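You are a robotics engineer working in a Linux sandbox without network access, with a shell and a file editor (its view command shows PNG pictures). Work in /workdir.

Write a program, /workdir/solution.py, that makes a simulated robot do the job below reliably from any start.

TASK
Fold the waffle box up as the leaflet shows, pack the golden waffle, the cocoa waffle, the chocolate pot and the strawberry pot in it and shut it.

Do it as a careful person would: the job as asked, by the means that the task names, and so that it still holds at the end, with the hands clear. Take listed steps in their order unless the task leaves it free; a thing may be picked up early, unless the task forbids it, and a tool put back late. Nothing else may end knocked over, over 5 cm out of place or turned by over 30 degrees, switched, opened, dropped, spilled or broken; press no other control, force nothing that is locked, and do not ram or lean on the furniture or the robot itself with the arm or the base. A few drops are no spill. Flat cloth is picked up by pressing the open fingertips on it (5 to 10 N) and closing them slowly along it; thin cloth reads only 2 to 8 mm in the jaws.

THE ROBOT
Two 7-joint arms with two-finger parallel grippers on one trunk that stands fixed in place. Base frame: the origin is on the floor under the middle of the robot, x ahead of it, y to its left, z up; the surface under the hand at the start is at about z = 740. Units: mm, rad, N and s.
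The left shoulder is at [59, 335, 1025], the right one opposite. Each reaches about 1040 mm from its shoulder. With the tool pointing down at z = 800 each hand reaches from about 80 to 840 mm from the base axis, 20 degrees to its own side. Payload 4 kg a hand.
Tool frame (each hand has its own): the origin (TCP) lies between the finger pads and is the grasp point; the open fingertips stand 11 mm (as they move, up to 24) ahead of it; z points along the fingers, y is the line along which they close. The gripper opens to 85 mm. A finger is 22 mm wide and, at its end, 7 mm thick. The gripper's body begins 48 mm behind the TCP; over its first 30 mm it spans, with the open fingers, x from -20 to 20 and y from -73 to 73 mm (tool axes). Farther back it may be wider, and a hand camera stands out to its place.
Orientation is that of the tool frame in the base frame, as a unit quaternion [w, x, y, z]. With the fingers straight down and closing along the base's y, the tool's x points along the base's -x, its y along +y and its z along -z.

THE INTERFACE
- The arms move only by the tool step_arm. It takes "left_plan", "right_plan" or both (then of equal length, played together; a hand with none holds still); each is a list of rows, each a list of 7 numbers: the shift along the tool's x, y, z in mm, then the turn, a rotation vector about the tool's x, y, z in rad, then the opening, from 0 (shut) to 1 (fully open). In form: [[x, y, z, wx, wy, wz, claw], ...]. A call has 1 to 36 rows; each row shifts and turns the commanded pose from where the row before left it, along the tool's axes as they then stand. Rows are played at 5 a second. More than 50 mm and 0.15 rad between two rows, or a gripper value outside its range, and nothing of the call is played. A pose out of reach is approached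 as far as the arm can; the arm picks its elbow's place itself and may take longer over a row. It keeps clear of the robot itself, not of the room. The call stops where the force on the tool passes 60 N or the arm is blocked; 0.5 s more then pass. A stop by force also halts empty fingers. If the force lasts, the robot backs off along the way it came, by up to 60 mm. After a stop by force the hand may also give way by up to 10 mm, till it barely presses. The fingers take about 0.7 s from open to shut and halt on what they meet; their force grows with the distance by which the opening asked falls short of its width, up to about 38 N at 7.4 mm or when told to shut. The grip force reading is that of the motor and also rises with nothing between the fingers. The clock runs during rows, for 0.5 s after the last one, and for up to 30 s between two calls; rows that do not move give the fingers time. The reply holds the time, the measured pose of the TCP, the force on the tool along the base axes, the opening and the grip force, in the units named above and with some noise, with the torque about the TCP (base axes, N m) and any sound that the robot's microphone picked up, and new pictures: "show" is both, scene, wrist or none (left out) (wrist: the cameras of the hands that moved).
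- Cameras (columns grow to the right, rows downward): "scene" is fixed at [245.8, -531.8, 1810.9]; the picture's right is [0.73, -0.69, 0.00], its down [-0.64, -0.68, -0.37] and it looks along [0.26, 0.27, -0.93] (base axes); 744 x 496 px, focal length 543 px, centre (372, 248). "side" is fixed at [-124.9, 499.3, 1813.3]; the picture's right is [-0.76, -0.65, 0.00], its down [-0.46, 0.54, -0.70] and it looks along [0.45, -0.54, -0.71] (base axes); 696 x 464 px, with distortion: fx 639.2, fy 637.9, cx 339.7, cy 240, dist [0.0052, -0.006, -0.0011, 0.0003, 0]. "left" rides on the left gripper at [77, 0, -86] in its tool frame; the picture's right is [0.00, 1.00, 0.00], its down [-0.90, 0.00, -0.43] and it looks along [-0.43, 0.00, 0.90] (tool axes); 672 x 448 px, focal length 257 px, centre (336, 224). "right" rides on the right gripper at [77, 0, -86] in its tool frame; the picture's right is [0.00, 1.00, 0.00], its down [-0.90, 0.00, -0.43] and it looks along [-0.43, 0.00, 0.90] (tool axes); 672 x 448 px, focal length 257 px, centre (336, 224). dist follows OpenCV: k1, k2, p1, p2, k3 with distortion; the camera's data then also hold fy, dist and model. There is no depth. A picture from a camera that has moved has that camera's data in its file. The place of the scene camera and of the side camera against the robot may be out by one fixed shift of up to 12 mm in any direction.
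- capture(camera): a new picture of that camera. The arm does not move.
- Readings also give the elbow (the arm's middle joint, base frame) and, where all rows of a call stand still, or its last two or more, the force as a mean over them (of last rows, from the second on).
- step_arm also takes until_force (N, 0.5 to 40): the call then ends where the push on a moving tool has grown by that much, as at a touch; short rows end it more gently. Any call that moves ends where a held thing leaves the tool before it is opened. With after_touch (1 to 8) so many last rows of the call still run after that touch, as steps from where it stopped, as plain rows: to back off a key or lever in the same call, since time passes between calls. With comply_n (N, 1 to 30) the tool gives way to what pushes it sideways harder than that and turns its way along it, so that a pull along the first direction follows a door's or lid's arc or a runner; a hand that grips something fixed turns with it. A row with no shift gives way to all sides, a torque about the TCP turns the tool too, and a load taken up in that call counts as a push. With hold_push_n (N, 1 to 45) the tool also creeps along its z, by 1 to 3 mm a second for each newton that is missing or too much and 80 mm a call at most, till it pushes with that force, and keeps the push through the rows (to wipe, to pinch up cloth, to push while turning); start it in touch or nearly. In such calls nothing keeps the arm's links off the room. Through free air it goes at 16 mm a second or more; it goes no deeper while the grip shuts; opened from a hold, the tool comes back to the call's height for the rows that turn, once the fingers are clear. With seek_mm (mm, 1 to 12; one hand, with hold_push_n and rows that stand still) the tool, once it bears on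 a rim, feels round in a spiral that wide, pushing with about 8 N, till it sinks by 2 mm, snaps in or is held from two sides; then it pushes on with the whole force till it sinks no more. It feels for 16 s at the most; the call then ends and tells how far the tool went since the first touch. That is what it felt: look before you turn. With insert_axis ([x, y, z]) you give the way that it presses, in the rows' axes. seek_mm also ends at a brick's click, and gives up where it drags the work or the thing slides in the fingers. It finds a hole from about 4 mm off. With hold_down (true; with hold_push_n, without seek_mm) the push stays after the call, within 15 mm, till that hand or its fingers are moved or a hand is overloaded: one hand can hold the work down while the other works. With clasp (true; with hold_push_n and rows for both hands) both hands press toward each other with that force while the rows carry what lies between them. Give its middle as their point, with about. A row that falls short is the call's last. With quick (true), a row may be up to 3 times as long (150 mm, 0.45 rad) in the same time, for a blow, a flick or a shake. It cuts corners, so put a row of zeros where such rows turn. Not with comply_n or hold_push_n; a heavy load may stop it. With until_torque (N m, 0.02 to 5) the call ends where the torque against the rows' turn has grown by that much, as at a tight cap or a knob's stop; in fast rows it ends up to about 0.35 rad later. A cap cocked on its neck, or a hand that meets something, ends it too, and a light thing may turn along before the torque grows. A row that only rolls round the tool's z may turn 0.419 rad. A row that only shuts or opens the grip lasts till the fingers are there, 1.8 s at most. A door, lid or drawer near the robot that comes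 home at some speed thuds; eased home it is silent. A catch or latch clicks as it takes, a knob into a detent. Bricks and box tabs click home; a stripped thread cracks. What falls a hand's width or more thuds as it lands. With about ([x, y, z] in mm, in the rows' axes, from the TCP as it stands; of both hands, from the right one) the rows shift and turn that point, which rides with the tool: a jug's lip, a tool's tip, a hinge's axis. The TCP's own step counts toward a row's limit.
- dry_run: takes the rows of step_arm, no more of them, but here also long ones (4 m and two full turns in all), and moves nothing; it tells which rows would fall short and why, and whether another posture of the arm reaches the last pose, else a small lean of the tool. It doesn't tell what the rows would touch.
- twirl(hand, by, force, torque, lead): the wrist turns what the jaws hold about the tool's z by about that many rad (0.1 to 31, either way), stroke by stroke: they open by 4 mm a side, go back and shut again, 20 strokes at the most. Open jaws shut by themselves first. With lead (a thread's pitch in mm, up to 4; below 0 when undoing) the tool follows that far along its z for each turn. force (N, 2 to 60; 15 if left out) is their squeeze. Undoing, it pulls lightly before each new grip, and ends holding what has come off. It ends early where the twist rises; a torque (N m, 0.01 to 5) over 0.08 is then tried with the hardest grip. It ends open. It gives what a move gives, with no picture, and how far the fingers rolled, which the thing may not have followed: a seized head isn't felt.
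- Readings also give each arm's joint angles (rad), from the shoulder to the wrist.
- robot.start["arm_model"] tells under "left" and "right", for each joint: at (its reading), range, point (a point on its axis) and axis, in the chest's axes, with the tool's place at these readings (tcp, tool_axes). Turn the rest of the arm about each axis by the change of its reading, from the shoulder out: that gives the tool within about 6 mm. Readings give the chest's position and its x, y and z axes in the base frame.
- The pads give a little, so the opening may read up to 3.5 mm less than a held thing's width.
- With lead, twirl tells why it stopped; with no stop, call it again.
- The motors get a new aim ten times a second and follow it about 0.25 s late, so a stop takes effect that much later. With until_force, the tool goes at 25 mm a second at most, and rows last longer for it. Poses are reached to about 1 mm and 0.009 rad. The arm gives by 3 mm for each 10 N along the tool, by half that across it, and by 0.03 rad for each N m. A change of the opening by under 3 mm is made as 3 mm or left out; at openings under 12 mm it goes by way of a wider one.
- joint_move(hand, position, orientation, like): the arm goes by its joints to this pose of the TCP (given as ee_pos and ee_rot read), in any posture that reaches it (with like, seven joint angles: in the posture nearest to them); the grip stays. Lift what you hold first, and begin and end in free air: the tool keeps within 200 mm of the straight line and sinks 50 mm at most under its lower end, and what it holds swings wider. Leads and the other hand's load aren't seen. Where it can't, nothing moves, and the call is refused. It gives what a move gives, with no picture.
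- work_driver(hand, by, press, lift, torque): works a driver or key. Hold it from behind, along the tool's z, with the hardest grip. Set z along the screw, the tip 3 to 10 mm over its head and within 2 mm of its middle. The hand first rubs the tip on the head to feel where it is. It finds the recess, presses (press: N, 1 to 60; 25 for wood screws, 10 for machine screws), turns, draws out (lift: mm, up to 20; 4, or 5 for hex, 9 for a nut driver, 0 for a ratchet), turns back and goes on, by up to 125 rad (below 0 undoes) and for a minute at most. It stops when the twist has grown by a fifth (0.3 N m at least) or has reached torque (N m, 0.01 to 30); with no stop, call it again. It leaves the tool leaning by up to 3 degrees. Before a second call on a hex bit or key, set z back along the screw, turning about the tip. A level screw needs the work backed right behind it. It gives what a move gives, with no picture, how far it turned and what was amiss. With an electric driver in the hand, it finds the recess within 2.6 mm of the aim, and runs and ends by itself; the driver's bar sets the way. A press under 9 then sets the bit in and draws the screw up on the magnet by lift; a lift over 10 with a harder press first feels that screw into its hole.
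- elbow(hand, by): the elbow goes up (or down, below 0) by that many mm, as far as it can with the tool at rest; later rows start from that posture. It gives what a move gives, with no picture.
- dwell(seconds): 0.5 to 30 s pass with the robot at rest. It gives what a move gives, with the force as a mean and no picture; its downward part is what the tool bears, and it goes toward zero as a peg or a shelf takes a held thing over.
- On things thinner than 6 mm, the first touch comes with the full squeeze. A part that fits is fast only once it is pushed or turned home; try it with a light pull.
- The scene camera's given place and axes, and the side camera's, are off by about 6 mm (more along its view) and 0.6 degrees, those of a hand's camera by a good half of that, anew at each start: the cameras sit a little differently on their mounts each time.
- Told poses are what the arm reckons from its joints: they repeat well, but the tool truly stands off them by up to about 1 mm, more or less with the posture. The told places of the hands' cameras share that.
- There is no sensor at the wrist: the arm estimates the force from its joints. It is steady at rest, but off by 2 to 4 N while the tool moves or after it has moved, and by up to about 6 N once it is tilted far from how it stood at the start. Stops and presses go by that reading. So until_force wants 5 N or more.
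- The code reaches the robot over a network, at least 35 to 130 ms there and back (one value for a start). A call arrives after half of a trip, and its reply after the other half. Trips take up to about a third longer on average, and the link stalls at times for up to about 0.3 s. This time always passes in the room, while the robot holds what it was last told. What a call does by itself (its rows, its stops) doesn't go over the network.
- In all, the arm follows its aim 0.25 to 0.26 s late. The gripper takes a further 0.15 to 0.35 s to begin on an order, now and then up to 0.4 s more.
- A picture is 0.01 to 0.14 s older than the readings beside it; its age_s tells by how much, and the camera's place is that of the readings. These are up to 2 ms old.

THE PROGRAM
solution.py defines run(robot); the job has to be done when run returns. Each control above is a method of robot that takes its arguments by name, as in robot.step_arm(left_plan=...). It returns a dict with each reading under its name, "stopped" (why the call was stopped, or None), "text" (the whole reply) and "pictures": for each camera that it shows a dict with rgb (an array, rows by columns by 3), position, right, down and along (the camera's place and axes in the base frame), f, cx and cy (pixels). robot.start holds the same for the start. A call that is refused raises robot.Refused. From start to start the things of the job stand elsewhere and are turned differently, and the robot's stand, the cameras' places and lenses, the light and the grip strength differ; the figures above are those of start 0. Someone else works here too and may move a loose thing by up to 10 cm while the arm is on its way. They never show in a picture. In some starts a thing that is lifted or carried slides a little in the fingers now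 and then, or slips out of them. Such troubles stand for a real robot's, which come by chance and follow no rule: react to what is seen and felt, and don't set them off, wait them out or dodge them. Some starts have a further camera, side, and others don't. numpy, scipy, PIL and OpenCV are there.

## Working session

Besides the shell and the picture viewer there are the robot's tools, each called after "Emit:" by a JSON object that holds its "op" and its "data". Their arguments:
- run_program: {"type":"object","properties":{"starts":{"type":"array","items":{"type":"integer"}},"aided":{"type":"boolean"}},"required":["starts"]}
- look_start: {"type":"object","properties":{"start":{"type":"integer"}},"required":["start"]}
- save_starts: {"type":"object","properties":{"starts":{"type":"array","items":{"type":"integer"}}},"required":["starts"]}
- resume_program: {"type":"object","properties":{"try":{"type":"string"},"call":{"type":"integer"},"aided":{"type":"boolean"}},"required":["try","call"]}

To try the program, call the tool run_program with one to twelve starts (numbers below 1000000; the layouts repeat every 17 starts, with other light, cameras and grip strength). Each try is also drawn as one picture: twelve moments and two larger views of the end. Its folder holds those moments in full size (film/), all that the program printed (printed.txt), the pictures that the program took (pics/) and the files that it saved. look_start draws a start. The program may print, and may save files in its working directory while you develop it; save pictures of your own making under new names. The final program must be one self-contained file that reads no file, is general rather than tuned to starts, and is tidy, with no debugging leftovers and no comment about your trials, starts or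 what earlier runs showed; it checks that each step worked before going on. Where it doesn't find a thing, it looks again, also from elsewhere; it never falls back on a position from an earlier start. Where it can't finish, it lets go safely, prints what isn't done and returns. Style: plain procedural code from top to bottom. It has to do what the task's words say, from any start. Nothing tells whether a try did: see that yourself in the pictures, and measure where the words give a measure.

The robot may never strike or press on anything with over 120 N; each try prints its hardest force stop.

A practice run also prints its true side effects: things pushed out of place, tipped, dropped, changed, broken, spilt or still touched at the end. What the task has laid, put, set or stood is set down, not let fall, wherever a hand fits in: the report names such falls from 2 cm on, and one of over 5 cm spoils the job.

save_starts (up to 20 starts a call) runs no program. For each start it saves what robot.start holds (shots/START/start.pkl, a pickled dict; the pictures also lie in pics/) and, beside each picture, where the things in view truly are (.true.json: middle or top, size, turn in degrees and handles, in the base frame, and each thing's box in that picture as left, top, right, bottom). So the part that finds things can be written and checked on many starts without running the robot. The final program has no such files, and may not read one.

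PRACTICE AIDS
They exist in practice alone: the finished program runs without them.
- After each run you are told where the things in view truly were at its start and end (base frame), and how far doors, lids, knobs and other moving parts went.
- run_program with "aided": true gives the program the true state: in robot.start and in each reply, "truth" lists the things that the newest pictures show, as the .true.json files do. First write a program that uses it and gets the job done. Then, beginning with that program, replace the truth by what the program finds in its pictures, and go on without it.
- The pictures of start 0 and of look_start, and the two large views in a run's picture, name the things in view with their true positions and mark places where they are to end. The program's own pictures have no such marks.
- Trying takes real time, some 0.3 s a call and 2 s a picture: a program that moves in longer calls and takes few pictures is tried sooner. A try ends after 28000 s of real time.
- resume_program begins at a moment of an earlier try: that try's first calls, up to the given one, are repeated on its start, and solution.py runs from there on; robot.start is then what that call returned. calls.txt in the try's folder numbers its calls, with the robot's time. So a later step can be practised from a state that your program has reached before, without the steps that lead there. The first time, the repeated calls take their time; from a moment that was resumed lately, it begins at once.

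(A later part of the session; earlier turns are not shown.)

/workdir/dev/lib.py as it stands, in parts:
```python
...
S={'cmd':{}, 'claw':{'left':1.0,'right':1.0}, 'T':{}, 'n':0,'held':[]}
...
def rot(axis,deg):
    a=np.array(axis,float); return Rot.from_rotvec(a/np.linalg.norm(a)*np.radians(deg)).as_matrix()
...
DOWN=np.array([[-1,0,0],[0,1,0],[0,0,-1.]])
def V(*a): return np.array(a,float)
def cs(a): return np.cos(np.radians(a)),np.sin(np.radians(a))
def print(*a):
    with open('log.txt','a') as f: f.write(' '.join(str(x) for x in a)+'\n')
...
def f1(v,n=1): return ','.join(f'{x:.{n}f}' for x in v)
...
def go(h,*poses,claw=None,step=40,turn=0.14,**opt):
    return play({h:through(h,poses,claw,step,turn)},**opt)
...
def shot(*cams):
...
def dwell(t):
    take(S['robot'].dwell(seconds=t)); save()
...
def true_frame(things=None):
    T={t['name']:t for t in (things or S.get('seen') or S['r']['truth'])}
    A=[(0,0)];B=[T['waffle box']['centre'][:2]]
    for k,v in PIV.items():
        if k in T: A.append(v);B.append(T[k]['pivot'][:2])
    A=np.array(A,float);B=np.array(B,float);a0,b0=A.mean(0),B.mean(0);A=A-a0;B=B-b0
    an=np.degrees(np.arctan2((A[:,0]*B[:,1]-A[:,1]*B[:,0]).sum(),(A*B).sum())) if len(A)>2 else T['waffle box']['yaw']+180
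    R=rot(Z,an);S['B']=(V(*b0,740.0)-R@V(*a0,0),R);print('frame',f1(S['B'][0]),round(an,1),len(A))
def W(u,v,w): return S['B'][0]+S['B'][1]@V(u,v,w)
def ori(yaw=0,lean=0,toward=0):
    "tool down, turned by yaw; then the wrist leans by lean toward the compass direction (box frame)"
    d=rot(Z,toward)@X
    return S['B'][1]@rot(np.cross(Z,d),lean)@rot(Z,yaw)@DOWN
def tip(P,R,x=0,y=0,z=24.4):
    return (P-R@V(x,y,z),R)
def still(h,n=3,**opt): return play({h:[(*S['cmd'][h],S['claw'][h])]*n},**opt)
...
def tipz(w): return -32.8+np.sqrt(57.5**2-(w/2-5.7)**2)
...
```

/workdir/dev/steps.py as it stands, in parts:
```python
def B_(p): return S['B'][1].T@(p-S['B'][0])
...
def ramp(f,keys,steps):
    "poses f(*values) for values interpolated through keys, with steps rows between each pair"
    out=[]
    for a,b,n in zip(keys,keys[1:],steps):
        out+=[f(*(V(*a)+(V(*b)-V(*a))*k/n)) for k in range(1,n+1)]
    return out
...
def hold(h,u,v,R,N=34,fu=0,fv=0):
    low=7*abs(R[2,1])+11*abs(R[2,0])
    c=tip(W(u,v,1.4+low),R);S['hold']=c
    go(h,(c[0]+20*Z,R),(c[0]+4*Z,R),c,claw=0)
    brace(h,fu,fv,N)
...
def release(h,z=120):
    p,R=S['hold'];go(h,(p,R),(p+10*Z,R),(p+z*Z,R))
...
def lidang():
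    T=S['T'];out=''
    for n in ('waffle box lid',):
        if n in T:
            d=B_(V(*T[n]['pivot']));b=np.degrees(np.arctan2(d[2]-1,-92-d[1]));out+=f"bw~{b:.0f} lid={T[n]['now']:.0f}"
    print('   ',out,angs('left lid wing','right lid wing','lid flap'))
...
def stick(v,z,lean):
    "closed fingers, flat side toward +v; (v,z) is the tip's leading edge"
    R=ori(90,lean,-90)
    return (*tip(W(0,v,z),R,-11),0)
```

Emit:
{"op": "resume_program", "data": {"try": "042_start12", "call": 116, "aided": true}}

```text
start 12: the program ran to its end; ended at 288 s after 28 calls; force stops 0; side effects: none; picture: runs/045_start12/film.png
truly, at the start (base frame, mm): waffle box middle [427.0, -95.0, 741.0], turned 173.0 degrees; golden waffle middle [527.0, 274.0, 754.0], turned -84.0 degrees; waffle box inside top [427.0, -96.0, 742.0], turned 173.0 degrees; cocoa waffle middle [439.0, 272.0, 754.0], turned -93.0 degrees; chocolate pot middle [353.0, 312.0, 755.0], turned -89.0 degrees; strawberry pot middle [355.0, 228.0, 755.0], turned -89.0 degrees; waffle box right front ear middle [328.0, 38.0, 741.0], turned to -0.0 degrees (shut 90.0, open 0.0); waffle box front wall middle [442.0, 23.0, 741.0], turned to -0.0 degrees (shut 90.0, open 0.0); waffle box wall top middle [446.0, 53.0, 741.0], turned to -0.0 degrees (shut 90.0, open 0.0); waffle box inner wall middle [450.0, 81.0, 741.0], turned to -0.0 degrees (shut 90.0, open 0.0); waffle box right side middle [312.0, -80.0, 741.0], turned to -0.0 degrees (shut 90.0, open 0.0); order tray middle [442.0, 272.0, 746.0], turned -89.0 degrees; waffle box left front ear middle [557.0, 8.0, 741.0], turned to -0.0 degrees (shut 90.0, open 0.0); waffle box left side middle [542.0, -110.0, 741.0],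 turned to -0.0 degrees (shut 90.0, open 0.0); waffle box right back ear middle [298.0, -198.0, 741.0], turned to 0.0 degrees (shut 90.0, open 0.0); waffle box back wall middle [412.0, -213.0, 741.0], turned to -0.0 degrees (shut 90.0, open 0.0)
truly, at the end (base frame, mm): waffle box middle [441.0, -176.0, 741.0], turned 175.0 degrees; golden waffle middle [527.0, 274.0, 754.0], turned -84.0 degrees; waffle box inside top [441.0, -177.0, 742.0], turned 175.0 degrees; cocoa waffle middle [439.0, 272.0, 754.0], turned -93.0 degrees; chocolate pot middle [353.0, 312.0, 755.0], turned -89.0 degrees; strawberry pot middle [355.0, 228.0, 755.0], turned -89.0 degrees; waffle box wall top middle [448.0, -86.0, 795.0], turned to 87.0 degrees (shut 90.0, open 0.0); waffle box inner wall middle [448.0, -89.0, 769.0], turned to 92.2 degrees (shut 90.0, open 0.0); waffle box front wall middle [449.0, -84.0, 768.0], turned to 89.5 degrees (shut 90.0, open 0.0); waffle box right front ear middle [389.0, -82.0, 768.0], turned to 89.6 degrees (shut 90.0, open 0.0); waffle box left side middle [530.0, -184.0, 768.0], turned to 89.1 degrees (shut 90.0, open 0.0); waffle box right side middle [352.0, -169.0, 768.0], turned to 89.1 degrees (shut 90.0, open 0.0); waffle box left back ear middle [493.0, -274.0, 768.0], turned to 83.9 degrees (shut 90.0, open 0.0); waffle box right back ear middle [373.0, -264.0, 768.0], turned to 83.1 degrees (shut 90.0, open 0.0); waffle box lid flap middle [415.0, -493.0, 767.0], turned to 101.9 degrees (shut 90.0, open 0.0); waffle box back wall middle [431.0, -295.0, 741.0], turned to -0.0 degrees (shut 90.0, open 0.0)
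truly, parts that move: waffle box right front ear turns from 90 (shut) to 0 (open) degrees: -0 at the start, -0 to 89.6 on the way, 89.6 at the end; waffle box front wall turns from 90 (shut) to 0 (open) degrees: -0 at the start, -0 to 89.5 on the way, 89.5 at the end; waffle box wall top turns from 90 (shut) to 0 (open) degrees: -0 at the start, -0 to 87.3 on the way, 87 at the end; waffle box inner wall turns from 90 (shut) to 0 (open) degrees: -0 at the start, -0 to 92.2 on the way, 92.2 at the end; waffle box right side turns from 90 (shut) to 0 (open) degrees: -0 at the start, -0 to 89.1 on the way, 89.1 at the end; waffle box left front ear turns from 90 (shut) to 0 (open) degrees: -0 at the start, -0 to -0 on the way, -0 at the end; waffle box left side turns from 90 (shut) to 0 (open) degrees: -0 at the start, -0 to 89.1 on the way, 89.1 at the end; waffle box right back ear turns from 90 (shut) to 0 (open) degrees: 0 at the start, 0 to 83.1 on the way, 83.1 at the end
```

```bash
cd /workdir; ./lg; ./last 6 0.9
```

```text
runs/045_start12
frame 441.6,-177.0,740.0 -4.6 5
#117 t=244 L p=1.3,38.5,144.2 err=1.3,1.0,-0.1 e=0.4 F=-0.2,-1.0,2.4 w=0.0
#118 t=246 L p=0.6,37.7,25.9 err=0.6,0.1,-0.5 e=0.2 F=-2.4,-0.6,0.3 w=0.0
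#119 t=248 L p=0.3,38.2,25.5 err=4.5,-3.9,15.2 e=1.2 F=0.7,-1.5,20.2 w=0.0
#120 shot box [442.0, -177.0, 741.0] 175.0 tilt 0 bw=0 fw=90 iw=92 lbe=84 llw=76 ls=89 lf=102 rbe=83 rs=89 wt=87 
#121 t=250 R p=-11.2,-298.5,20.2 err=-0.2,-3.8,1.8 e=0.6 F=-1.9,-3.8,9.1 w=71.2
#122 t=251 R p=-10.6,-289.1,20.0 err=0.4,-4.4,1.6 e=0.7 F=0.3,-5.8,6.7 w=71.2
#123 t=255 R p=-11.6,-75.0,178.0 err=-0.6,-0.7,-1.5 e=0.3 F=0.1,0.4,1.1 w=70.3
    bw~10 lid=95 left lid wing=76 right lid wing=74 lid flap=103
#125 t=262 R p=-11.1,-244.3,224.6 err=-0.1,-1.0,-1.1 e=0.2 F=0.4,0.7,0.7 w=70.3
    bw~0 lid=42 left lid wing=76 right lid wing=74 lid flap=103
#127 shot box [441.0, -177.0, 741.0] 175.0 tilt 0 bw=0 fw=90 iw=92 lbe=84 ls=89 l=42 lf=103 rbe=83 rs=89 wt=87 
#128 t=267 R p=-0.9,-192.4,29.8 err=-0.9,-0.7,-0.8 e=0.4 F=0.2,-0.1,2.3 w=0.0
    bw~0 lid=1 left lid wing=76 right lid wing=74 lid flap=103
#129 shot box [441.0, -177.0, 741.0] 175.0 tilt 0 bw=0 fw=90 iw=92 lbe=84 llw=76 ls=89 l=1 rlw=74 rs=89 wt=87 
#130 t=268 R p=-0.6,-177.9,28.6 err=-0.6,-1.2,-1.0 e=0.5 F=0.2,-1.3,3.6 w=0.0
    bw~0 lid=-0 left lid wing=76 right lid wing=74 lid flap=103
#131 t=269 R p=-0.5,-168.0,29.7 err=-0.5,-0.3,-1.9 e=0.4 F=0.4,-0.5,2.0 w=0.0
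    bw~0 lid=1 left lid wing=76 right lid wing=74 lid flap=103
#132 t=270 R p=-0.5,-163.1,35.9 err=-0.5,-0.3,-1.7 e=0.5 F=0.5,-1.3,1.2 w=0.0
    bw~0 lid=1 left lid wing=76 right lid wing=74 lid flap=103
#133 t=272 R p=-0.3,-158.1,44.7 err=-0.3,-1.0,-1.7 e=0.4 F=-0.1,-0.2,1.3 w=0.0
    bw~0 lid=1 left lid wing=76 right lid wing=74 lid flap=103
#134 t=273 R p=-0.8,-148.8,54.0 err=-0.8,-0.6,-1.5 e=0.3 F=-0.3,0.1,1.3 w=0.0
    bw~0 lid=1 left lid wing=76 right lid wing=74 lid flap=103
#135 t=274 R p=-0.7,-134.5,60.0 err=-0.7,-0.8,-1.2 e=0.3 F=0.4,0.1,1.6 w=0.0
    bw~0 lid=1 left lid wing=76 right lid wing=74 lid flap=103
#136 t=275 R p=-0.6,-120.7,63.7 err=-0.6,-0.8,-1.0 e=0.3 F=-0.6,0.4,-0.1 w=0.0
    bw~0 lid=1 left lid wing=76 right lid wing=74 lid flap=103
#137 t=276 R p=-0.5,-110.3,64.8 err=-0.5,-1.5,-1.8 e=0.4 F=-0.2,0.1,1.3 w=0.0
    bw~0 lid=1 left lid wing=76 right lid wing=74 lid flap=103
    bw~0 lid=1 left lid wing=76 right lid wing=74 lid flap=103
#140 shot box [441.0, -177.0, 741.0] 175.0 tilt 0 bw=0 fw=90 iw=92 lbe=84 llw=76 ls=89 l=1 rbe=83 rs=89 wt=87 
#141 t=286 R p=0.4,-279.4,217.7 err=0.4,-0.7,-1.5 e=0.1 F=1.0,-0.8,1.0 w=0.0
    bw~0 lid=1 left lid wing=76 right lid wing=74 lid flap=102
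#142 t=288 L p=-0.7,38.1,126.8 err=-0.7,0.5,0.4 e=0.2 F=-3.3,1.0,1.0 w=0.0
#144 shot box [441.0, -176.0, 741.0] 175.0 tilt 0 bw=-0 fw=90 iw=92 lbe=84 llw=76 ls=89 lf=102 rbe=83 rs=89 wt=87 
```

```bash
cd /workdir; cat >> dev/steps.py <<'E'
def behind(v,w,lean,gap,u=0):
    R=ori(180,lean,-90);side=-np.sign(S['B'][1][:,1]@R[:,1])
    return (*tip(W(u,v,w),R,0,gap/2*side,tipz(gap)),gap/85)
def raise_lid(t=5):
    h='right';L=177.7
    def f(a,r,lean=6,dz=0):
        c,s=cs(a);return behind(-146-r*c,0.2+dz+r*s,lean,70)
    go(h,f(0,L+16,6,90),f(0,L+14,6,15),f(0,L+8,6,2),f(0,L+4,6,-2))
    go(h,f(0,L-6,6,-2),step=2.5)
    go(h,*[f(a,L-6) for a in (0,2,5,9,14,20,28,36)],f(46,L-8),f(58,L-11,10),f(70,L-14,16),f(80,L-15,22),f(90,L-15,28));lidang()
    go(h,*ramp(behind,[(-146,163,28,70),(-146,163,28,36),(-146,163,14,29),(-146,160,0,23),(-146,155,0,16),(-146,151,0,10),(-146,149,0,0),(-146,149,0,0)],[6,3,3,2,2,2,3]));lidang()
    def g(b,gap=0,lean=0):
        c,s=cs(b);return behind(-92-54*c,149+54*s,lean,gap)
    for bb in ((8,16,24,32),(45,60,75,88)):
        go(h,*[g(b) for b in bb]);lidang()
    dwell(t);lidang()
    shot('side')
    go(h,*ramp(behind,[(-94,203,0,0),(-98,206,0,25),(-104,212,6,60)],[3,3]));lidang()
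    def k(a,r,dz=0):
        c,s=cs(a);return behind(-110-r*c,50+r*s+dz,6,60)
    go(h,*[k(a,165) for a in (85,75,65,55)],k(48,180),k(48,200,30));lidang()
E
cat > dev/e1.py <<'E'
def main():
    S['quiet']=0;S['q']=0;h='left';true_frame(list(S['T'].values()))
    Rh=ori(180,6,90)
    go(h,tip(W(0,35,120),Rh))
    hold(h,0,35,Rh,22)
    shot('scene')
    h='right'
    raise_lid()
    release('left',100)
    shot('side','scene');lidang()
E
./mk dev/lib.py dev/steps.py dev/e1.py -r 042 116
```

```text
runs/042_start12 state at 116
```

Emit:
{"op": "resume_program", "data": {"try": "042_start12", "call": 116, "aided": true}}

```text
start 12: the program ran to its end; ended at 274 s after 17 calls; force stops 0; side effects: none; picture: runs/046_start12/film.png
truly, at the start (base frame, mm): waffle box middle [427.0, -95.0, 741.0], turned 173.0 degrees; golden waffle middle [527.0, 274.0, 754.0], turned -84.0 degrees; waffle box inside top [427.0, -96.0, 742.0], turned 173.0 degrees; cocoa waffle middle [439.0, 272.0, 754.0], turned -93.0 degrees; chocolate pot middle [353.0, 312.0, 755.0], turned -89.0 degrees; strawberry pot middle [355.0, 228.0, 755.0], turned -89.0 degrees; waffle box right front ear middle [328.0, 38.0, 741.0], turned to -0.0 degrees (shut 90.0, open 0.0); waffle box front wall middle [442.0, 23.0, 741.0], turned to -0.0 degrees (shut 90.0, open 0.0); waffle box wall top middle [446.0, 53.0, 741.0], turned to -0.0 degrees (shut 90.0, open 0.0); waffle box inner wall middle [450.0, 81.0, 741.0], turned to -0.0 degrees (shut 90.0, open 0.0); waffle box right side middle [312.0, -80.0, 741.0], turned to -0.0 degrees (shut 90.0, open 0.0); order tray middle [442.0, 272.0, 746.0], turned -89.0 degrees; waffle box left front ear middle [557.0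, 8.0, 741.0], turned to -0.0 degrees (shut 90.0, open 0.0); waffle box left side middle [542.0, -110.0, 741.0], turned to -0.0 degrees (shut 90.0, open 0.0); waffle box right back ear middle [298.0, -198.0, 741.0], turned to 0.0 degrees (shut 90.0, open 0.0); waffle box back wall middle [412.0, -213.0, 741.0], turned to -0.0 degrees (shut 90.0, open 0.0)
truly, at the end (base frame, mm): waffle box middle [441.0, -176.0, 741.0], turned 175.0 degrees; golden waffle middle [527.0, 274.0, 754.0], turned -84.0 degrees; waffle box inside top [441.0, -178.0, 742.0], turned 175.0 degrees; cocoa waffle middle [439.0, 272.0, 754.0], turned -93.0 degrees; chocolate pot middle [353.0, 312.0, 755.0], turned -89.0 degrees; strawberry pot middle [355.0, 228.0, 755.0], turned -89.0 degrees; waffle box lid flap middle [424.0, -376.0, 925.0], turned to 104.5 degrees (shut 90.0, open 0.0); waffle box wall top middle [449.0, -87.0, 795.0], turned to 86.5 degrees (shut 90.0, open 0.0); waffle box inner wall middle [448.0, -89.0, 769.0], turned to 92.7 degrees (shut 90.0, open 0.0); waffle box front wall middle [449.0, -84.0, 768.0], turned to 89.5 degrees (shut 90.0, open 0.0); waffle box left front ear middle [508.0, -92.0, 768.0], turned to 89.6 degrees (shut 90.0, open 0.0); waffle box right front ear middle [389.0, -82.0, 768.0], turned to 89.6 degrees (shut 90.0, open 0.0); waffle box left side middle [530.0, -184.0, 768.0], turned to 89.0 degrees (shut 90.0, open 0.0); waffle box right side middle [352.0, -169.0, 768.0], turned to 89.0 degrees (shut 90.0, open 0.0); waffle box lid middle [426.0, -358.0, 842.0], turned to 38.8 degrees (shut 90.0, open 0.0); waffle box left lid wing middle [517.0, -349.0, 855.0], turned to 75.9 degrees (shut 90.0, open 0.0)
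truly, parts that move: waffle box right front ear turns from 90 (shut) to 0 (open) degrees: -0 at the start, -0 to 89.6 on the way, 89.6 at the end; waffle box front wall turns from 90 (shut) to 0 (open) degrees: -0 at the start, -0 to 89.5 on the way, 89.5 at the end; waffle box wall top turns from 90 (shut) to 0 (open) degrees: -0 at the start, -0 to 87.3 on the way, 86.5 at the end; waffle box inner wall turns from 90 (shut) to 0 (open) degrees: -0 at the start, -0 to 92.7 on the way, 92.7 at the end; waffle box right side turns from 90 (shut) to 0 (open) degrees: -0 at the start, -0 to 89.1 on the way, 89 at the end; waffle box left front ear turns from 90 (shut) to 0 (open) degrees: -0 at the start, -0 to 89.6 on the way, 89.6 at the end; waffle box left side turns from 90 (shut) to 0 (open) degrees: -0 at the start, -0 to 89.1 on the way, 89 at the end; waffle box right back ear turns from 90 (shut) to 0 (open) degrees: 0 at the start, 0 to 83.3 on the way, 83.3 at the end
```

```bash
cd /workdir; ./lg; ./last 4 1
```

```text
runs/046_start12
frame 441.6,-177.0,740.0 -4.6 5
#117 t=244 L p=1.3,38.5,144.2 err=1.3,1.0,-0.1 e=0.4 F=-0.2,-1.0,2.4 w=0.0
#118 t=246 L p=0.6,37.7,25.9 err=0.6,0.1,-0.5 e=0.2 F=-2.4,-0.6,0.3 w=0.0
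#119 t=248 L p=0.3,38.2,25.5 err=4.5,-3.9,15.2 e=1.2 F=0.7,-1.5,20.2 w=0.0
#120 shot box [442.0, -177.0, 741.0] 175.0 tilt 0 bw=0 fw=90 iw=92 lbe=84 llw=76 ls=89 lf=102 rbe=83 rs=89 wt=87 
#121 t=250 R p=0.1,-298.5,20.3 err=0.1,-3.8,1.9 e=0.7 F=-0.6,-4.0,9.1 w=71.2
#122 t=251 R p=0.8,-289.1,19.9 err=0.8,-4.4,1.5 e=0.8 F=-0.7,-4.6,6.4 w=71.6
#123 t=255 R p=-0.1,-124.0,193.2 err=-0.1,-1.1,-0.9 e=0.4 F=-0.4,0.8,2.0 w=70.3
    bw~11 lid=78 left lid wing=76 right lid wing=74 lid flap=103
#124 t=260 R p=-0.5,-146.0,174.1 err=-0.5,-0.0,0.7 e=0.4 F=-0.6,1.8,5.7 w=5.7
    bw~0 lid=89 left lid wing=76 right lid wing=74 lid flap=172
#125 t=261 R p=-0.4,-138.1,199.5 err=-0.4,-0.3,-2.5 e=0.1 F=-2.3,1.2,-2.2 w=5.7
    bw~29 lid=62 left lid wing=76 right lid wing=74 lid flap=172
#126 t=263 R p=-0.4,-94.5,225.9 err=-0.4,-0.7,-1.5 e=0.2 F=1.2,-0.2,-5.2 w=5.7
    bw~74 lid=20 left lid wing=76 right lid wing=74 lid flap=172
    bw~74 lid=20 left lid wing=76 right lid wing=74 lid flap=172
#128 shot box [441.0, -177.0, 741.0] 175.0 tilt 0 bw=74 fw=90 iw=93 llw=76 ls=89 l=20 lf=172 rlw=74 rs=89 wt=86 
#129 t=271 R p=0.0,-76.4,234.3 err=0.0,-0.3,-0.0 e=0.2 F=0.8,0.2,0.9 w=60.5
    bw~48 lid=50 left lid wing=76 right lid wing=74 lid flap=104
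#130 t=273 R p=-0.1,-216.4,250.6 err=-0.1,-0.4,-0.4 e=0.3 F=-0.4,0.8,1.1 w=60.5
    bw~24 lid=39 left lid wing=76 right lid wing=74 lid flap=104
#131 t=274 L p=-0.3,37.9,126.4 err=-0.3,0.3,0.0 e=0.2 F=-2.2,-1.0,-0.8 w=0.0
#133 shot box [441.0, -176.0, 741.0] 175.0 tilt 0 fw=90 iw=93 lbe=84 llw=76 ls=89 l=39 lf=104 rlw=74 rs=89 wt=86 
    bw~24 lid=39 left lid wing=76 right lid wing=74 lid flap=104
```

```bash
cd /workdir
cat >> dev/steps.py <<'E'
def flat(yaw): return rot(Z,yaw)@DOWN
def grip_log(h):
    r=S['r'];print('   w',r[h+'_gripper_width'],'f',r[h+'_gripper_force'],r[h+'_wrist_force'])
E
cat > dev/e1.py <<'E'
def main():
    S['quiet']=1;h='left'
    go(h,(V(400,0,1000),flat(180)),(V(370,270,960),flat(180)),claw=1);shot(h)
    t=S['T']['golden waffle'];print(t)
    c=V(*t['centre']);R=flat(t['yaw']+180)
    go(h,(c+110*Z,R));shot(h)
    go(h,(V(c[0],c[1],790),R),(V(c[0],c[1],769),R),claw=66/85);shot(h);grip_log(h)
    for w in (60,56.5,53,49.5):
        go(h,S['cmd'][h],claw=w/85);still(h,5);grip_log(h)
        if w<54:
            go(h,(V(c[0],c[1],779),R));still(h,2);grip_log(h);print(S['T']['golden waffle'])
            go(h,(V(c[0],c[1],769),R))
    shot(h)
    go(h,S['cmd'][h],claw=66/85);still(h,3)
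    go(h,(c+110*Z,R));shot(h);print(S['T']['golden waffle'])
    t=S['T']['strawberry pot'];c=V(*t['centre']);R=flat(135)
    go(h,(c+110*Z,R));shot(h)
    go(h,(V(c[0],c[1],790),R),(V(c[0],c[1],771),R),claw=62/85);shot(h);grip_log(h)
    for w in (54,50.5,47,43.5):
        go(h,S['cmd'][h],claw=w/85);still(h,5);grip_log(h)
        if w<48:
            go(h,(V(c[0],c[1],781),R));still(h,2);grip_log(h);print(S['T']['strawberry pot'])
            go(h,(V(c[0],c[1],771),R))
    go(h,S['cmd'][h],claw=62/85);still(h,3)
    go(h,(c+110*Z,R))
E
./mk dev/lib.py dev/steps.py dev/e1.py -r 046 133
```

```text
runs/046_start12 state at 133
```

Emit:
{"op": "resume_program", "data": {"try": "046_start12", "call": 133, "aided": true}}

```text
start 12: the program ran to its end; ended at 324 s after 46 calls; force stops 0; side effects: none; picture: runs/047_start12/film.png
truly, at the start (base frame, mm): waffle box middle [427.0, -95.0, 741.0], turned 173.0 degrees; golden waffle middle [527.0, 274.0, 754.0], turned -84.0 degrees; waffle box inside top [427.0, -96.0, 742.0], turned 173.0 degrees; cocoa waffle middle [439.0, 272.0, 754.0], turned -93.0 degrees; chocolate pot middle [353.0, 312.0, 755.0], turned -89.0 degrees; strawberry pot middle [355.0, 228.0, 755.0], turned -89.0 degrees; waffle box right front ear middle [328.0, 38.0, 741.0], turned to -0.0 degrees (shut 90.0, open 0.0); waffle box front wall middle [442.0, 23.0, 741.0], turned to -0.0 degrees (shut 90.0, open 0.0); waffle box wall top middle [446.0, 53.0, 741.0], turned to -0.0 degrees (shut 90.0, open 0.0); waffle box inner wall middle [450.0, 81.0, 741.0], turned to -0.0 degrees (shut 90.0, open 0.0); waffle box right side middle [312.0, -80.0, 741.0], turned to -0.0 degrees (shut 90.0, open 0.0);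 order tray middle [442.0, 272.0, 746.0], turned -89.0 degrees; waffle box left front ear middle [557.0, 8.0, 741.0], turned to -0.0 degrees (shut 90.0, open 0.0); waffle box left side middle [542.0, -110.0, 741.0], turned to -0.0 degrees (shut 90.0, open 0.0); waffle box right back ear middle [298.0, -198.0, 741.0], turned to 0.0 degrees (shut 90.0, open 0.0); waffle box back wall middle [412.0, -213.0, 741.0], turned to -0.0 degrees (shut 90.0, open 0.0)
truly, at the end (base frame, mm): waffle box middle [441.0, -176.0, 741.0], turned 175.0 degrees; golden waffle middle [526.0, 274.0, 754.0], turned -83.0 degrees; waffle box inside top [441.0, -178.0, 742.0], turned 175.0 degrees; cocoa waffle middle [439.0, 272.0, 754.0], turned -93.0 degrees; chocolate pot middle [353.0, 312.0, 755.0], turned -89.0 degrees; strawberry pot middle [356.0, 228.0, 755.0], turned -89.0 degrees; waffle box lid flap middle [424.0, -376.0, 925.0], turned to 104.5 degrees (shut 90.0, open 0.0); waffle box lid middle [426.0, -358.0, 842.0], turned to 38.8 degrees (shut 90.0, open 0.0); order tray middle [442.0, 272.0, 746.0], turned -89.0 degrees; waffle box left lid wing middle [517.0, -349.0, 855.0], turned to 75.9 degrees (shut 90.0, open 0.0); waffle box right lid wing middle [336.0, -333.0, 855.0], turned to 74.0 degrees (shut 90.0, open 0.0); waffle box back wall middle [431.0, -293.0, 752.0], turned to 24.0 degrees (shut 90.0, open 0.0); waffle box left back ear middle [493.0, -274.0, 768.0], turned to 84.1 degrees (shut 90.0, open 0.0); waffle box right back ear middle [373.0, -264.0, 768.0], turned to 83.3 degrees (shut 90.0, open 0.0); waffle box left side middle [530.0, -184.0, 768.0], turned to 89.0 degrees (shut 90.0, open 0.0); waffle box right side middle [352.0, -169.0, 768.0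], turned to 89.0 degrees (shut 90.0, open 0.0)
truly, parts that move: waffle box right front ear turns from 90 (shut) to 0 (open) degrees: -0 at the start, -0 to -0 on the way, -0 at the end; waffle box front wall turns from 90 (shut) to 0 (open) degrees: -0 at the start, -0 to 89.5 on the way, 89.5 at the end; waffle box wall top turns from 90 (shut) to 0 (open) degrees: -0 at the start, -0 to 87.3 on the way, 86.5 at the end; waffle box inner wall turns from 90 (shut) to 0 (open) degrees: -0 at the start, -0 to 92.7 on the way, 92.7 at the end; waffle box right side turns from 90 (shut) to 0 (open) degrees: -0 at the start, -0 to 89.1 on the way, 89 at the end; waffle box left front ear turns from 90 (shut) to 0 (open) degrees: -0 at the start, -0 to -0 on the way, -0 at the end; waffle box left side turns from 90 (shut) to 0 (open) degrees: -0 at the start, -0 to 89.1 on the way, 89 at the end; waffle box right back ear turns from 90 (shut) to 0 (open) degrees: 0 at the start, 0 to 83.3 on the way, 83.3 at the end
```

```bash
cd /workdir; ./lg; ./last 7 1
```

```text
runs/047_start12
#135 shot box [441.0, -176.0, 741.0] 175.0 tilt 0 bw=24 lbe=84 llw=76 ls=89 l=39 lf=104 rbe=83 rlw=74 rs=89 
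{'name': 'golden waffle', 'centre': [527.0, 274.0, 754.0], 'size': [94.0, 53.0, 21.0], 'yaw': -84.0, 'tilt': 0, 'foot_top_z': [744.0, 765.0]}
#137 shot box [441.0, -176.0, 741.0] 175.0 tilt 0 bw=24 lbe=84 llw=76 ls=89 l=39 lf=104 rbe=83 rlw=74 rs=89 
#139 shot box [441.0, -176.0, 741.0] 175.0 tilt 0 bw=24 lbe=84 llw=76 ls=89 l=39 lf=104 rbe=83 rlw=74 rs=89 
   w 65.9 f 0.0 [-1.8, 0.6, 2.6]
   w 60.5 f 0.1 [-1.8, 0.4, 2.2]
   w 56.5 f 0.0 [-2.1, 0.5, 2.2]
   w 53.1 f 0.1 [-2.0, 0.5, 2.6]
   w 53.1 f 0.3 [-2.1, 0.5, 1.3]
{'name': 'golden waffle', 'centre': [526.0, 274.0, 754.0], 'size': [94.0, 53.0, 21.0], 'yaw': -83.0, 'tilt': 0, 'foot_top_z': [744.0, 765.0]}
   w 49.6 f 0.9 [0.7, -0.1, 2.5]
   w 49.6 f 0.6 [-2.2, -0.1, -0.1]
{'name': 'golden waffle', 'centre': [526.0, 274.0, 763.0], 'size': [94.0, 53.0, 21.0], 'yaw': -83.0, 'tilt': 0, 'foot_top_z': [753.0, 774.0]}
#154 shot box [441.0, -176.0, 741.0] 175.0 tilt 0 bw=24 lbe=84 llw=76 ls=89 l=39 lf=104 rbe=83 rlw=74 rs=89 
#158 shot box [441.0, -176.0, 741.0] 175.0 tilt 0 bw=24 lbe=84 llw=76 ls=89 l=39 lf=104 rbe=83 rlw=74 rs=89 
{'name': 'golden waffle', 'centre': [526.0, 274.0, 754.0], 'size': [94.0, 53.0, 21.0], 'yaw': -83.0, 'tilt': 0, 'foot_top_z': [744.0, 765.0]}
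#160 shot box [441.0, -176.0, 741.0] 175.0 tilt 0 bw=24 lbe=84 llw=76 ls=89 l=39 lf=104 rbe=83 rlw=74 rs=89 
#162 shot box [441.0, -176.0, 741.0] 175.0 tilt 0 bw=24 lbe=84 llw=76 ls=89 l=39 lf=104 rbe=83 rlw=74 rs=89 
   w 62.8 f 0.0 [-0.2, 0.2, 1.0]
   w 54.8 f 0.1 [0.4, 0.4, 0.6]
   w 50.8 f 0.0 [0.1, 0.4, 0.6]
   w 47.7 f 2.3 [0.3, 0.3, 1.0]
   w 47.7 f 2.1 [-1.1, 1.0, 1.8]
{'name': 'strawberry pot', 'centre': [355.0, 228.0, 765.0], 'size': [48.0, 48.0, 23.0], 'yaw': -89.0, 'tilt': 0, 'foot_top_z': [753.0, 777.0]}
   w 47.7 f 18.8 [-2.6, 0.4, 1.4]
   w 47.7 f 18.6 [0.1, -0.7, 0.1]
{'name': 'strawberry pot', 'centre': [356.0, 228.0, 765.0], 'size': [48.0, 48.0, 23.0], 'yaw': -89.0, 'tilt': 0, 'foot_top_z': [753.0, 776.0]}
```

View /workdir/v/a.png

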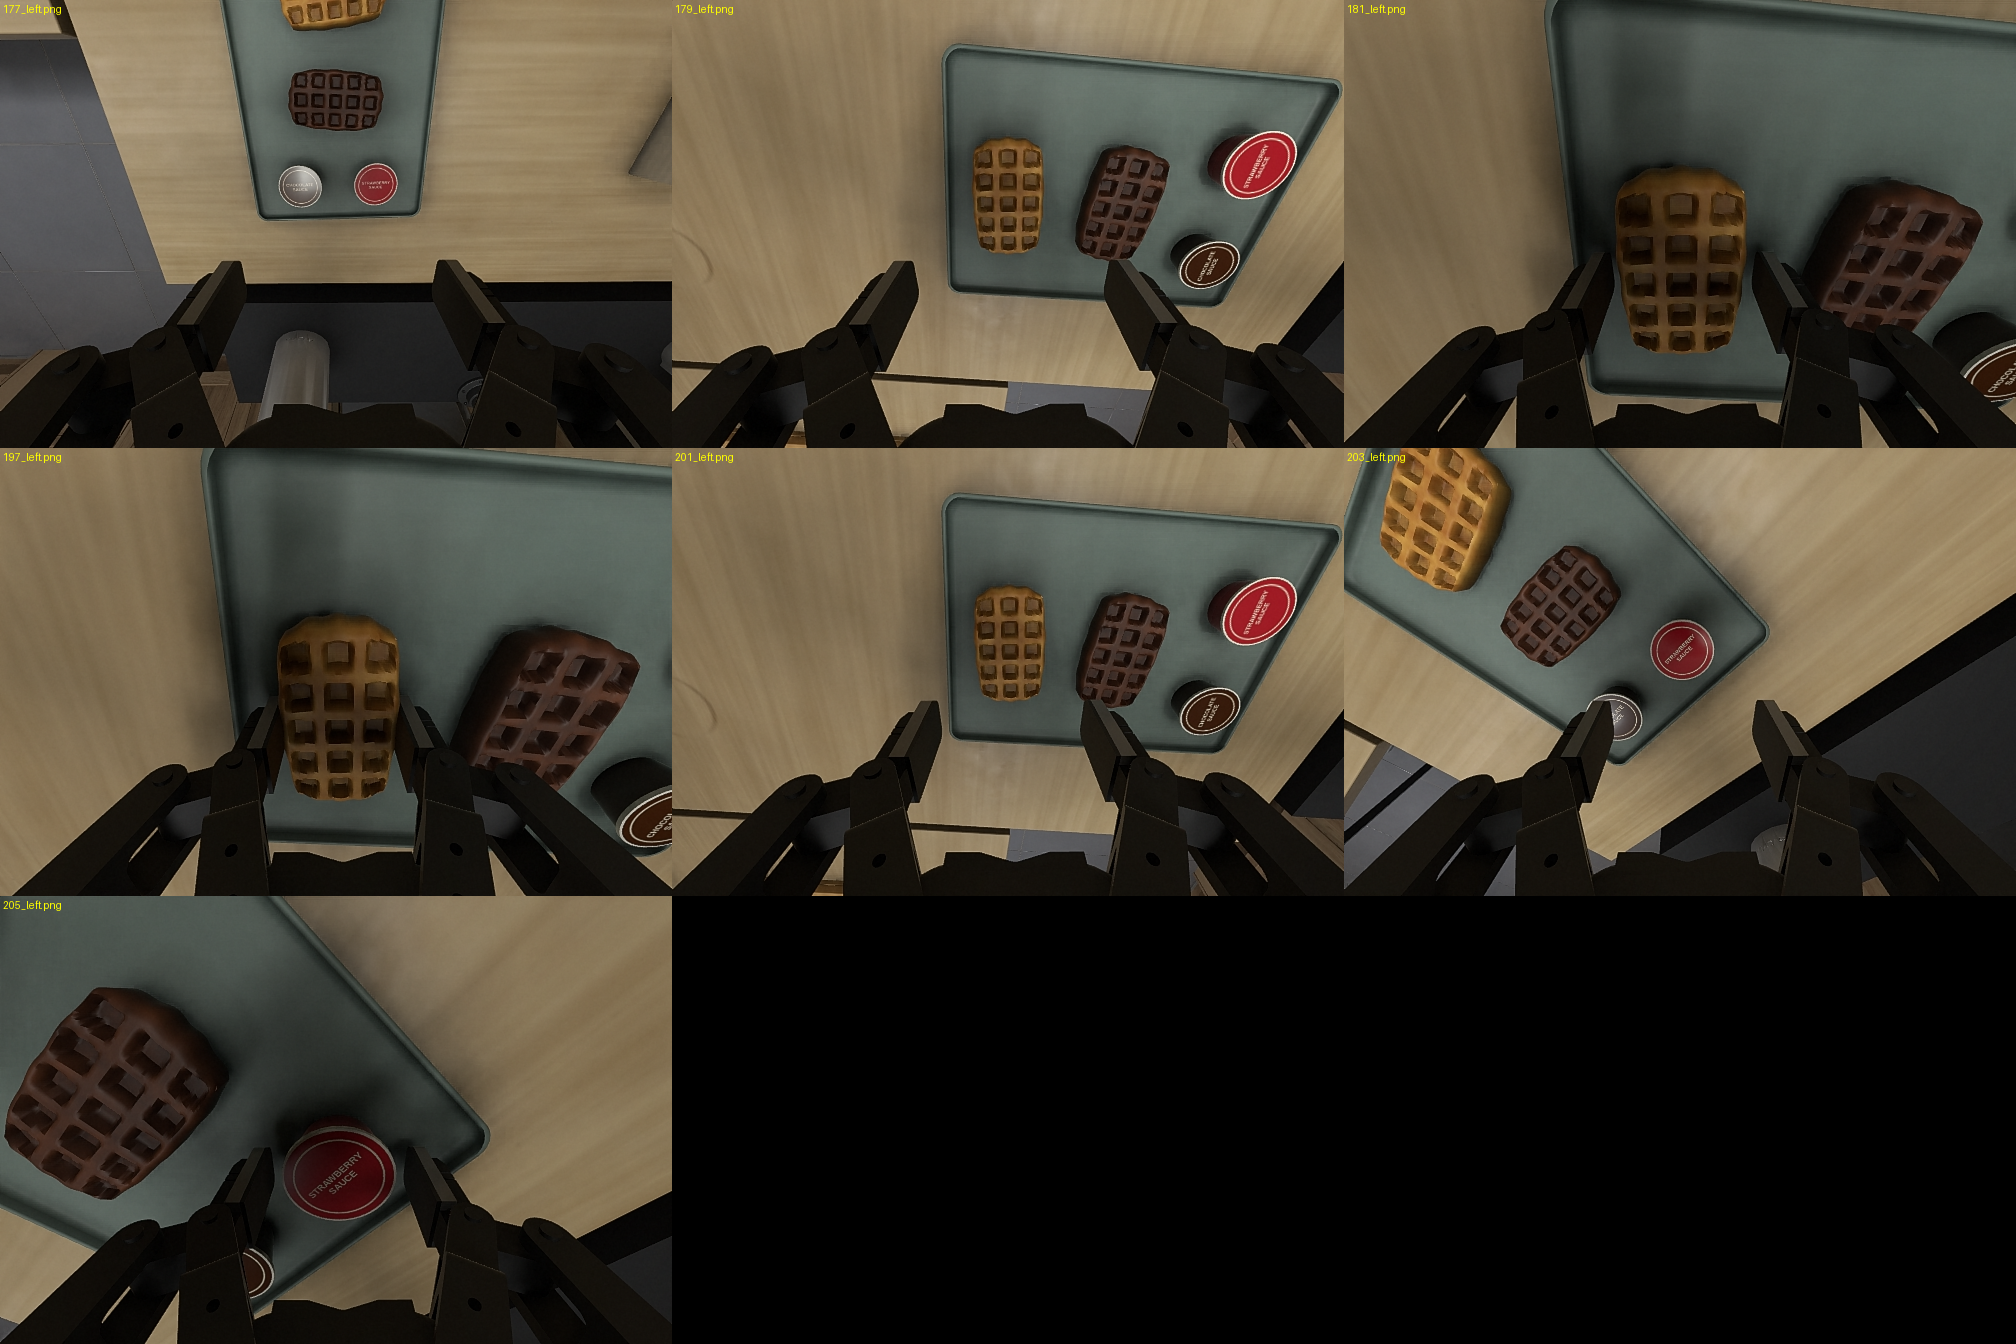

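```bash
cd /workdir
cat >> dev/steps.py <<'E'
def pack(name,u,v,squeeze,yaw=None):
    h='left';t=S['T'][name];c=V(*t['centre']);wd=t['size'][1];g=wd-squeeze
    R=flat(t['yaw']+180 if yaw is None else yaw);up=8 if yaw is None else 10
    p=V(c[0],c[1],744+up+tipz(g))
    go(h,(p+110*Z,R),(p+25*Z,R),(p,R),claw=(wd+14)/85)
    go(h,(p,R),claw=g/85);still(h,3);grip_log(h)
    R1=ori(180);q=W(u,v,1.4+up+tipz(g))
    go(h,(p+20*Z,R),(p+100*Z,R),(W(u,max(v,20),135),R1),(q+70*Z,R1),(q+15*Z,R1))
    go(h,(q,R1),step=5);grip_log(h)
    go(h,(q,R1),claw=(wd+4)/85);still(h,2)
    go(h,(q+30*Z,R1),(q+70*Z,R1),(W(u,max(v,20),135),R1));shot(h)
    print(name,f1(B_(V(*S['T'][name]['centre']))),S['T'][name]['yaw'],S['T'][name]['tilt'])
E
cat > dev/e1.py <<'E'
def main():
    S['quiet']=1;h='left';true_frame(list(S['T'].values()))
    go('right',(W(0,-300,330),ori(180)))
    go(h,(W(0,40,200),ori(180)),(V(370,270,960),flat(180)),claw=1);shot(h)
    pack('golden waffle',-26.5,-34,4)
    pack('cocoa waffle',-26.5,30,7)
    pack('chocolate pot',49.5,-34,4,135)
    pack('strawberry pot',49.5,30,4,135)
    S['quiet']=0
    R=ori(180,40,90)
    go(h,tip(W(0,150,120),R),tip(W(0,115,30),R),tip(W(0,99,15),R),claw=0)
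    h='right'
    go(h,stick(-290,240,10),stick(-270,110,15));shot('scene')
    for v,z in ((-220,120),(-180,135),(-140,150),(-110,154)):
        go(h,stick(v,z,12),step=15);lidang()
    for a in (90,75,60,48,38,28,18,10,4,0):
        c,s=cs(a);go(h,stick(-92+100*c,55+100*s+4*c,10),step=10);lidang()
        if a in (48,28): shot('scene')
    shot('scene')
    dwell(5)
    go(h,stick(8,200,10),step=15);lidang()
    shot('scene','side');lidang()
E
./mk dev/lib.py dev/steps.py dev/e1.py -r 046 133
```

```text
runs/046_start12 state at 133
```

Emit:
{"op": "resume_program", "data": {"try": "046_start12", "call": 133, "aided": true}}

```text
start 12: the program ran to its end; ended at 375 s after 63 calls; force stops 0; side effects: none; picture: runs/048_start12/film.png
truly, at the start (base frame, mm): waffle box middle [427.0, -95.0, 741.0], turned 173.0 degrees; golden waffle middle [527.0, 274.0, 754.0], turned -84.0 degrees; waffle box inside top [427.0, -96.0, 742.0], turned 173.0 degrees; cocoa waffle middle [439.0, 272.0, 754.0], turned -93.0 degrees; chocolate pot middle [353.0, 312.0, 755.0], turned -89.0 degrees; strawberry pot middle [355.0, 228.0, 755.0], turned -89.0 degrees; waffle box right front ear middle [328.0, 38.0, 741.0], turned to -0.0 degrees (shut 90.0, open 0.0); waffle box front wall middle [442.0, 23.0, 741.0], turned to -0.0 degrees (shut 90.0, open 0.0); waffle box wall top middle [446.0, 53.0, 741.0], turned to -0.0 degrees (shut 90.0, open 0.0); waffle box inner wall middle [450.0, 81.0, 741.0], turned to -0.0 degrees (shut 90.0, open 0.0); waffle box right side middle [312.0, -80.0, 741.0], turned to -0.0 degrees (shut 90.0, open 0.0); order tray middle [442.0, 272.0, 746.0], turned -89.0 degrees; waffle box left front ear middle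 [557.0, 8.0, 741.0], turned to -0.0 degrees (shut 90.0, open 0.0); waffle box left side middle [542.0, -110.0, 741.0], turned to -0.0 degrees (shut 90.0, open 0.0); waffle box right back ear middle [298.0, -198.0, 741.0], turned to 0.0 degrees (shut 90.0, open 0.0); waffle box back wall middle [412.0, -213.0, 741.0], turned to -0.0 degrees (shut 90.0, open 0.0)
truly, at the end (base frame, mm): waffle box middle [442.0, -176.0, 741.0], turned 175.0 degrees; golden waffle middle [413.0, -207.0, 752.0], turned -10.0 degrees; waffle box inside top [442.0, -177.0, 742.0], turned 175.0 degrees; cocoa waffle middle [418.0, -143.0, 752.0], turned -4.0 degrees; chocolate pot middle [489.0, -215.0, 753.0], turned -48.0 degrees; strawberry pot middle [495.0, -151.0, 753.0], turned -48.0 degrees; waffle box front wall middle [449.0, -84.0, 768.0], turned to 89.5 degrees (shut 90.0, open 0.0); waffle box inner wall middle [449.0, -89.0, 769.0], turned to 92.8 degrees (shut 90.0, open 0.0); waffle box wall top middle [449.0, -86.0, 795.0], turned to 86.4 degrees (shut 90.0, open 0.0); waffle box right front ear middle [390.0, -81.0, 768.0], turned to 89.6 degrees (shut 90.0, open 0.0); waffle box left front ear middle [509.0, -91.0, 768.0], turned to 89.6 degrees (shut 90.0, open 0.0); waffle box lid flap middle [435.0, -251.0, 937.0], turned to 103.3 degrees (shut 90.0, open 0.0); waffle box right side middle [353.0, -169.0, 768.0], turned to 89.1 degrees (shut 90.0, open 0.0); waffle box left side middle [530.0, -183.0, 768.0], turned to 89.1 degrees (shut 90.0, open 0.0); waffle box lid middle [432.0, -291.0, 861.0], turned to 63.9 degrees (shut 90.0, open 0.0); waffle box right lid wing middle [326.0, -282.0, 865.0], turned to -3.1 degrees (shut 90.0, open 0.0)
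truly, parts that move: waffle box right front ear turns from 90 (shut) to 0 (open) degrees: -0 at the start, -0 to 89.6 on the way, 89.6 at the end; waffle box front wall turns from 90 (shut) to 0 (open) degrees: -0 at the start, -0 to 89.5 on the way, 89.5 at the end; waffle box wall top turns from 90 (shut) to 0 (open) degrees: -0 at the start, -0 to 86.5 on the way, 86.4 at the end; waffle box inner wall turns from 90 (shut) to 0 (open) degrees: -0 at the start, -0 to 92.8 on the way, 92.8 at the end; waffle box right side turns from 90 (shut) to 0 (open) degrees: -0 at the start, -0 to 89.5 on the way, 89.1 at the end; waffle box left front ear turns from 90 (shut) to 0 (open) degrees: -0 at the start, -0 to 89.6 on the way, 89.6 at the end; waffle box left side turns from 90 (shut) to 0 (open) degrees: -0 at the start, -0 to 89.1 on the way, 89.1 at the end; waffle box right back ear turns from 90 (shut) to 0 (open) degrees: 0 at the start, 0 to 83.3 on the way, 83.3 at the end
```

```bash
cd /workdir; ./lg; ./last 9 0.9
```

```text
runs/048_start12
frame 441.0,-176.4,740.0 -4.9 5
#136 shot box [441.0, -176.0, 741.0] 175.0 tilt 0 bw=24 lbe=84 llw=76 l=39 lf=104 rbe=83 rlw=74 wt=86 
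   w 49.6 f 1.3 [-0.2, -0.4, 2.1]
   w 49.6 f 1.0 [-2.0, -0.7, 0.6]
#145 shot box [441.0, -176.0, 741.0] 175.0 tilt 0 fw=90 iw=93 lbe=84 lfe=90 ls=89 lf=104 rbe=83 rfe=90 rs=89 wt=86 
golden waffle -25.3,-32.9,12.0 -4.0 0
   w 49.1 f 2.6 [-1.5, -0.6, 2.2]
   w 49.1 f 3.4 [-2.0, 0.7, 2.4]
#154 shot box [441.0, -175.0, 741.0] 175.0 tilt 0 fw=90 iw=93 lbe=84 lfe=90 ls=89 lf=104 rbe=83 rfe=90 rs=89 wt=86 
cocoa waffle -26.9,32.2,12.0 -4.0 0
   w 47.7 f 20.2 [-1.0, -1.1, 0.6]
   w 47.7 f 20.6 [-2.2, 0.3, 1.9]
#163 shot box [441.0, -175.0, 741.0] 175.0 tilt 0 fw=90 iw=93 lbe=84 lfe=90 ls=89 lf=104 rbe=83 rfe=90 rs=89 wt=86 
chocolate pot 50.1,-33.4,13.0 -48.0 0
   w 47.7 f 20.4 [-0.2, -1.6, 0.6]
   w 47.7 f 20.9 [-0.4, -0.9, 1.4]
#172 shot box [441.0, -175.0, 741.0] 175.0 tilt 0 fw=90 iw=93 lbe=84 lfe=90 ls=89 lf=104 rbe=83 rfe=90 rs=89 wt=86 
strawberry pot 50.5,30.9,13.0 -48.0 0
#173 t=346 L p=-0.3,115.4,32.0 err=-0.3,0.7,-1.7 e=0.2 F=-5.1,-0.3,1.7 w=0.0
#174 t=351 R p=-0.2,-288.2,130.9 err=-0.2,-1.2,0.2 e=0.3 F=0.4,-0.1,1.8 w=0.0
#175 shot box [441.0, -175.0, 741.0] 175.0 tilt 0 fw=90 iw=93 lfe=90 llw=76 ls=89 l=38 lf=104 rfe=90 rs=89 wt=86 
#176 t=352 R p=-0.4,-236.6,141.4 err=-0.4,-0.8,-0.2 e=0.3 F=0.6,0.1,0.7 w=0.0
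    bw~25 lid=38 left lid wing=76 right lid wing=74 lid flap=104
#177 t=354 R p=-0.6,-196.1,155.8 err=-0.6,-0.2,-0.8 e=0.3 F=0.0,0.6,0.3 w=0.0
    bw~27 lid=48 left lid wing=76 right lid wing=74 lid flap=104
#178 t=355 R p=-0.3,-156.0,171.8 err=-0.3,-0.2,0.2 e=0.3 F=-0.8,-0.7,1.2 w=0.0
    bw~33 lid=56 left lid wing=76 right lid wing=74 lid flap=104
#179 t=356 R p=-0.6,-125.9,175.5 err=-0.6,-0.1,-0.1 e=0.3 F=0.2,0.0,0.9 w=0.0
    bw~46 lid=56 left lid wing=76 right lid wing=74 lid flap=104
#180 t=357 R p=-0.4,-107.0,176.7 err=-0.4,0.0,-0.4 e=0.5 F=0.5,0.2,1.0 w=0.0
    bw~51 lid=58 left lid wing=76 right lid wing=74 lid flap=104
#181 t=358 R p=-1.0,-81.2,173.9 err=-1.0,-0.0,-0.8 e=0.3 F=-0.5,0.7,1.8 w=0.0
    bw~57 lid=62 left lid wing=76 right lid wing=74 lid flap=104
#182 t=359 R p=-0.8,-57.8,165.2 err=-0.8,-0.7,-0.5 e=0.3 F=-0.8,0.5,1.8 w=0.0
    bw~61 lid=69 left lid wing=71 right lid wing=71 lid flap=104
#183 t=360 R p=-1.2,-40.2,153.2 err=-1.2,0.0,-0.9 e=0.3 F=-0.1,-0.8,1.8 w=0.0
    bw~63 lid=76 left lid wing=65 right lid wing=65 lid flap=104
#184 shot box [441.0, -175.0, 741.0] 175.0 tilt 0 bw=62 fw=90 iw=93 lfe=90 llw=65 l=76 lf=104 rfe=90 rlw=65 wt=86 
#185 t=361 R p=-0.8,-28.6,141.2 err=-0.8,-0.3,-0.6 e=0.2 F=0.7,-0.7,1.4 w=0.0
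    bw~64 lid=83 left lid wing=58 right lid wing=58 lid flap=104
#186 t=362 R p=-1.0,-19.3,127.2 err=-1.0,-0.5,-0.4 e=0.2 F=0.6,-0.3,3.4 w=0.0
    bw~65 lid=90 left lid wing=46 right lid wing=46 lid flap=104
#187 shot box [441.0, -175.0, 741.0] 175.0 tilt 0 bw=64 fw=90 iw=93 lfe=90 llw=46 l=90 lf=104 rfe=90 rlw=46 wt=86 
#188 t=363 R p=-1.2,-11.9,112.3 err=-1.2,0.0,0.5 e=0.4 F=-1.4,-0.1,4.9 w=0.0
    bw~67 lid=97 left lid wing=25 right lid wing=25 lid flap=104
#189 t=364 R p=-1.0,-8.4,99.8 err=-1.0,0.2,1.4 e=0.4 F=0.2,-1.2,7.3 w=0.0
    bw~67 lid=102 left lid wing=-1 right lid wing=-1 lid flap=103
#190 t=365 R p=-1.0,-4.8,94.5 err=-1.0,2.5,6.4 e=0.6 F=-1.9,3.0,16.0 w=0.0
    bw~69 lid=103 left lid wing=-15 right lid wing=-15 lid flap=103
#191 t=366 R p=-1.0,-4.0,92.5 err=-1.0,3.1,11.4 e=0.6 F=-5.5,2.7,26.7 w=0.0
    bw~70 lid=103 left lid wing=-22 right lid wing=-22 lid flap=103
#192 shot box [441.0, -174.0, 741.0] 175.0 tilt 0 fw=90 iw=93 lfe=90 llw=-23 l=103 lf=103 rfe=90 rlw=-23 rs=90 wt=86 
#194 t=374 R p=-0.9,-8.2,221.7 err=-0.9,-1.1,-0.4 e=0.2 F=0.3,1.6,0.5 w=0.0
    bw~39 lid=64 left lid wing=-25 right lid wing=-3 lid flap=103
#196 shot box [442.0, -176.0, 741.0] 175.0 tilt 0 fw=90 iw=93 lfe=90 ls=89 l=64 lf=103 rfe=90 rlw=-3 rs=89 wt=86 
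    bw~39 lid=64 left lid wing=-25 right lid wing=-3 lid flap=103
```

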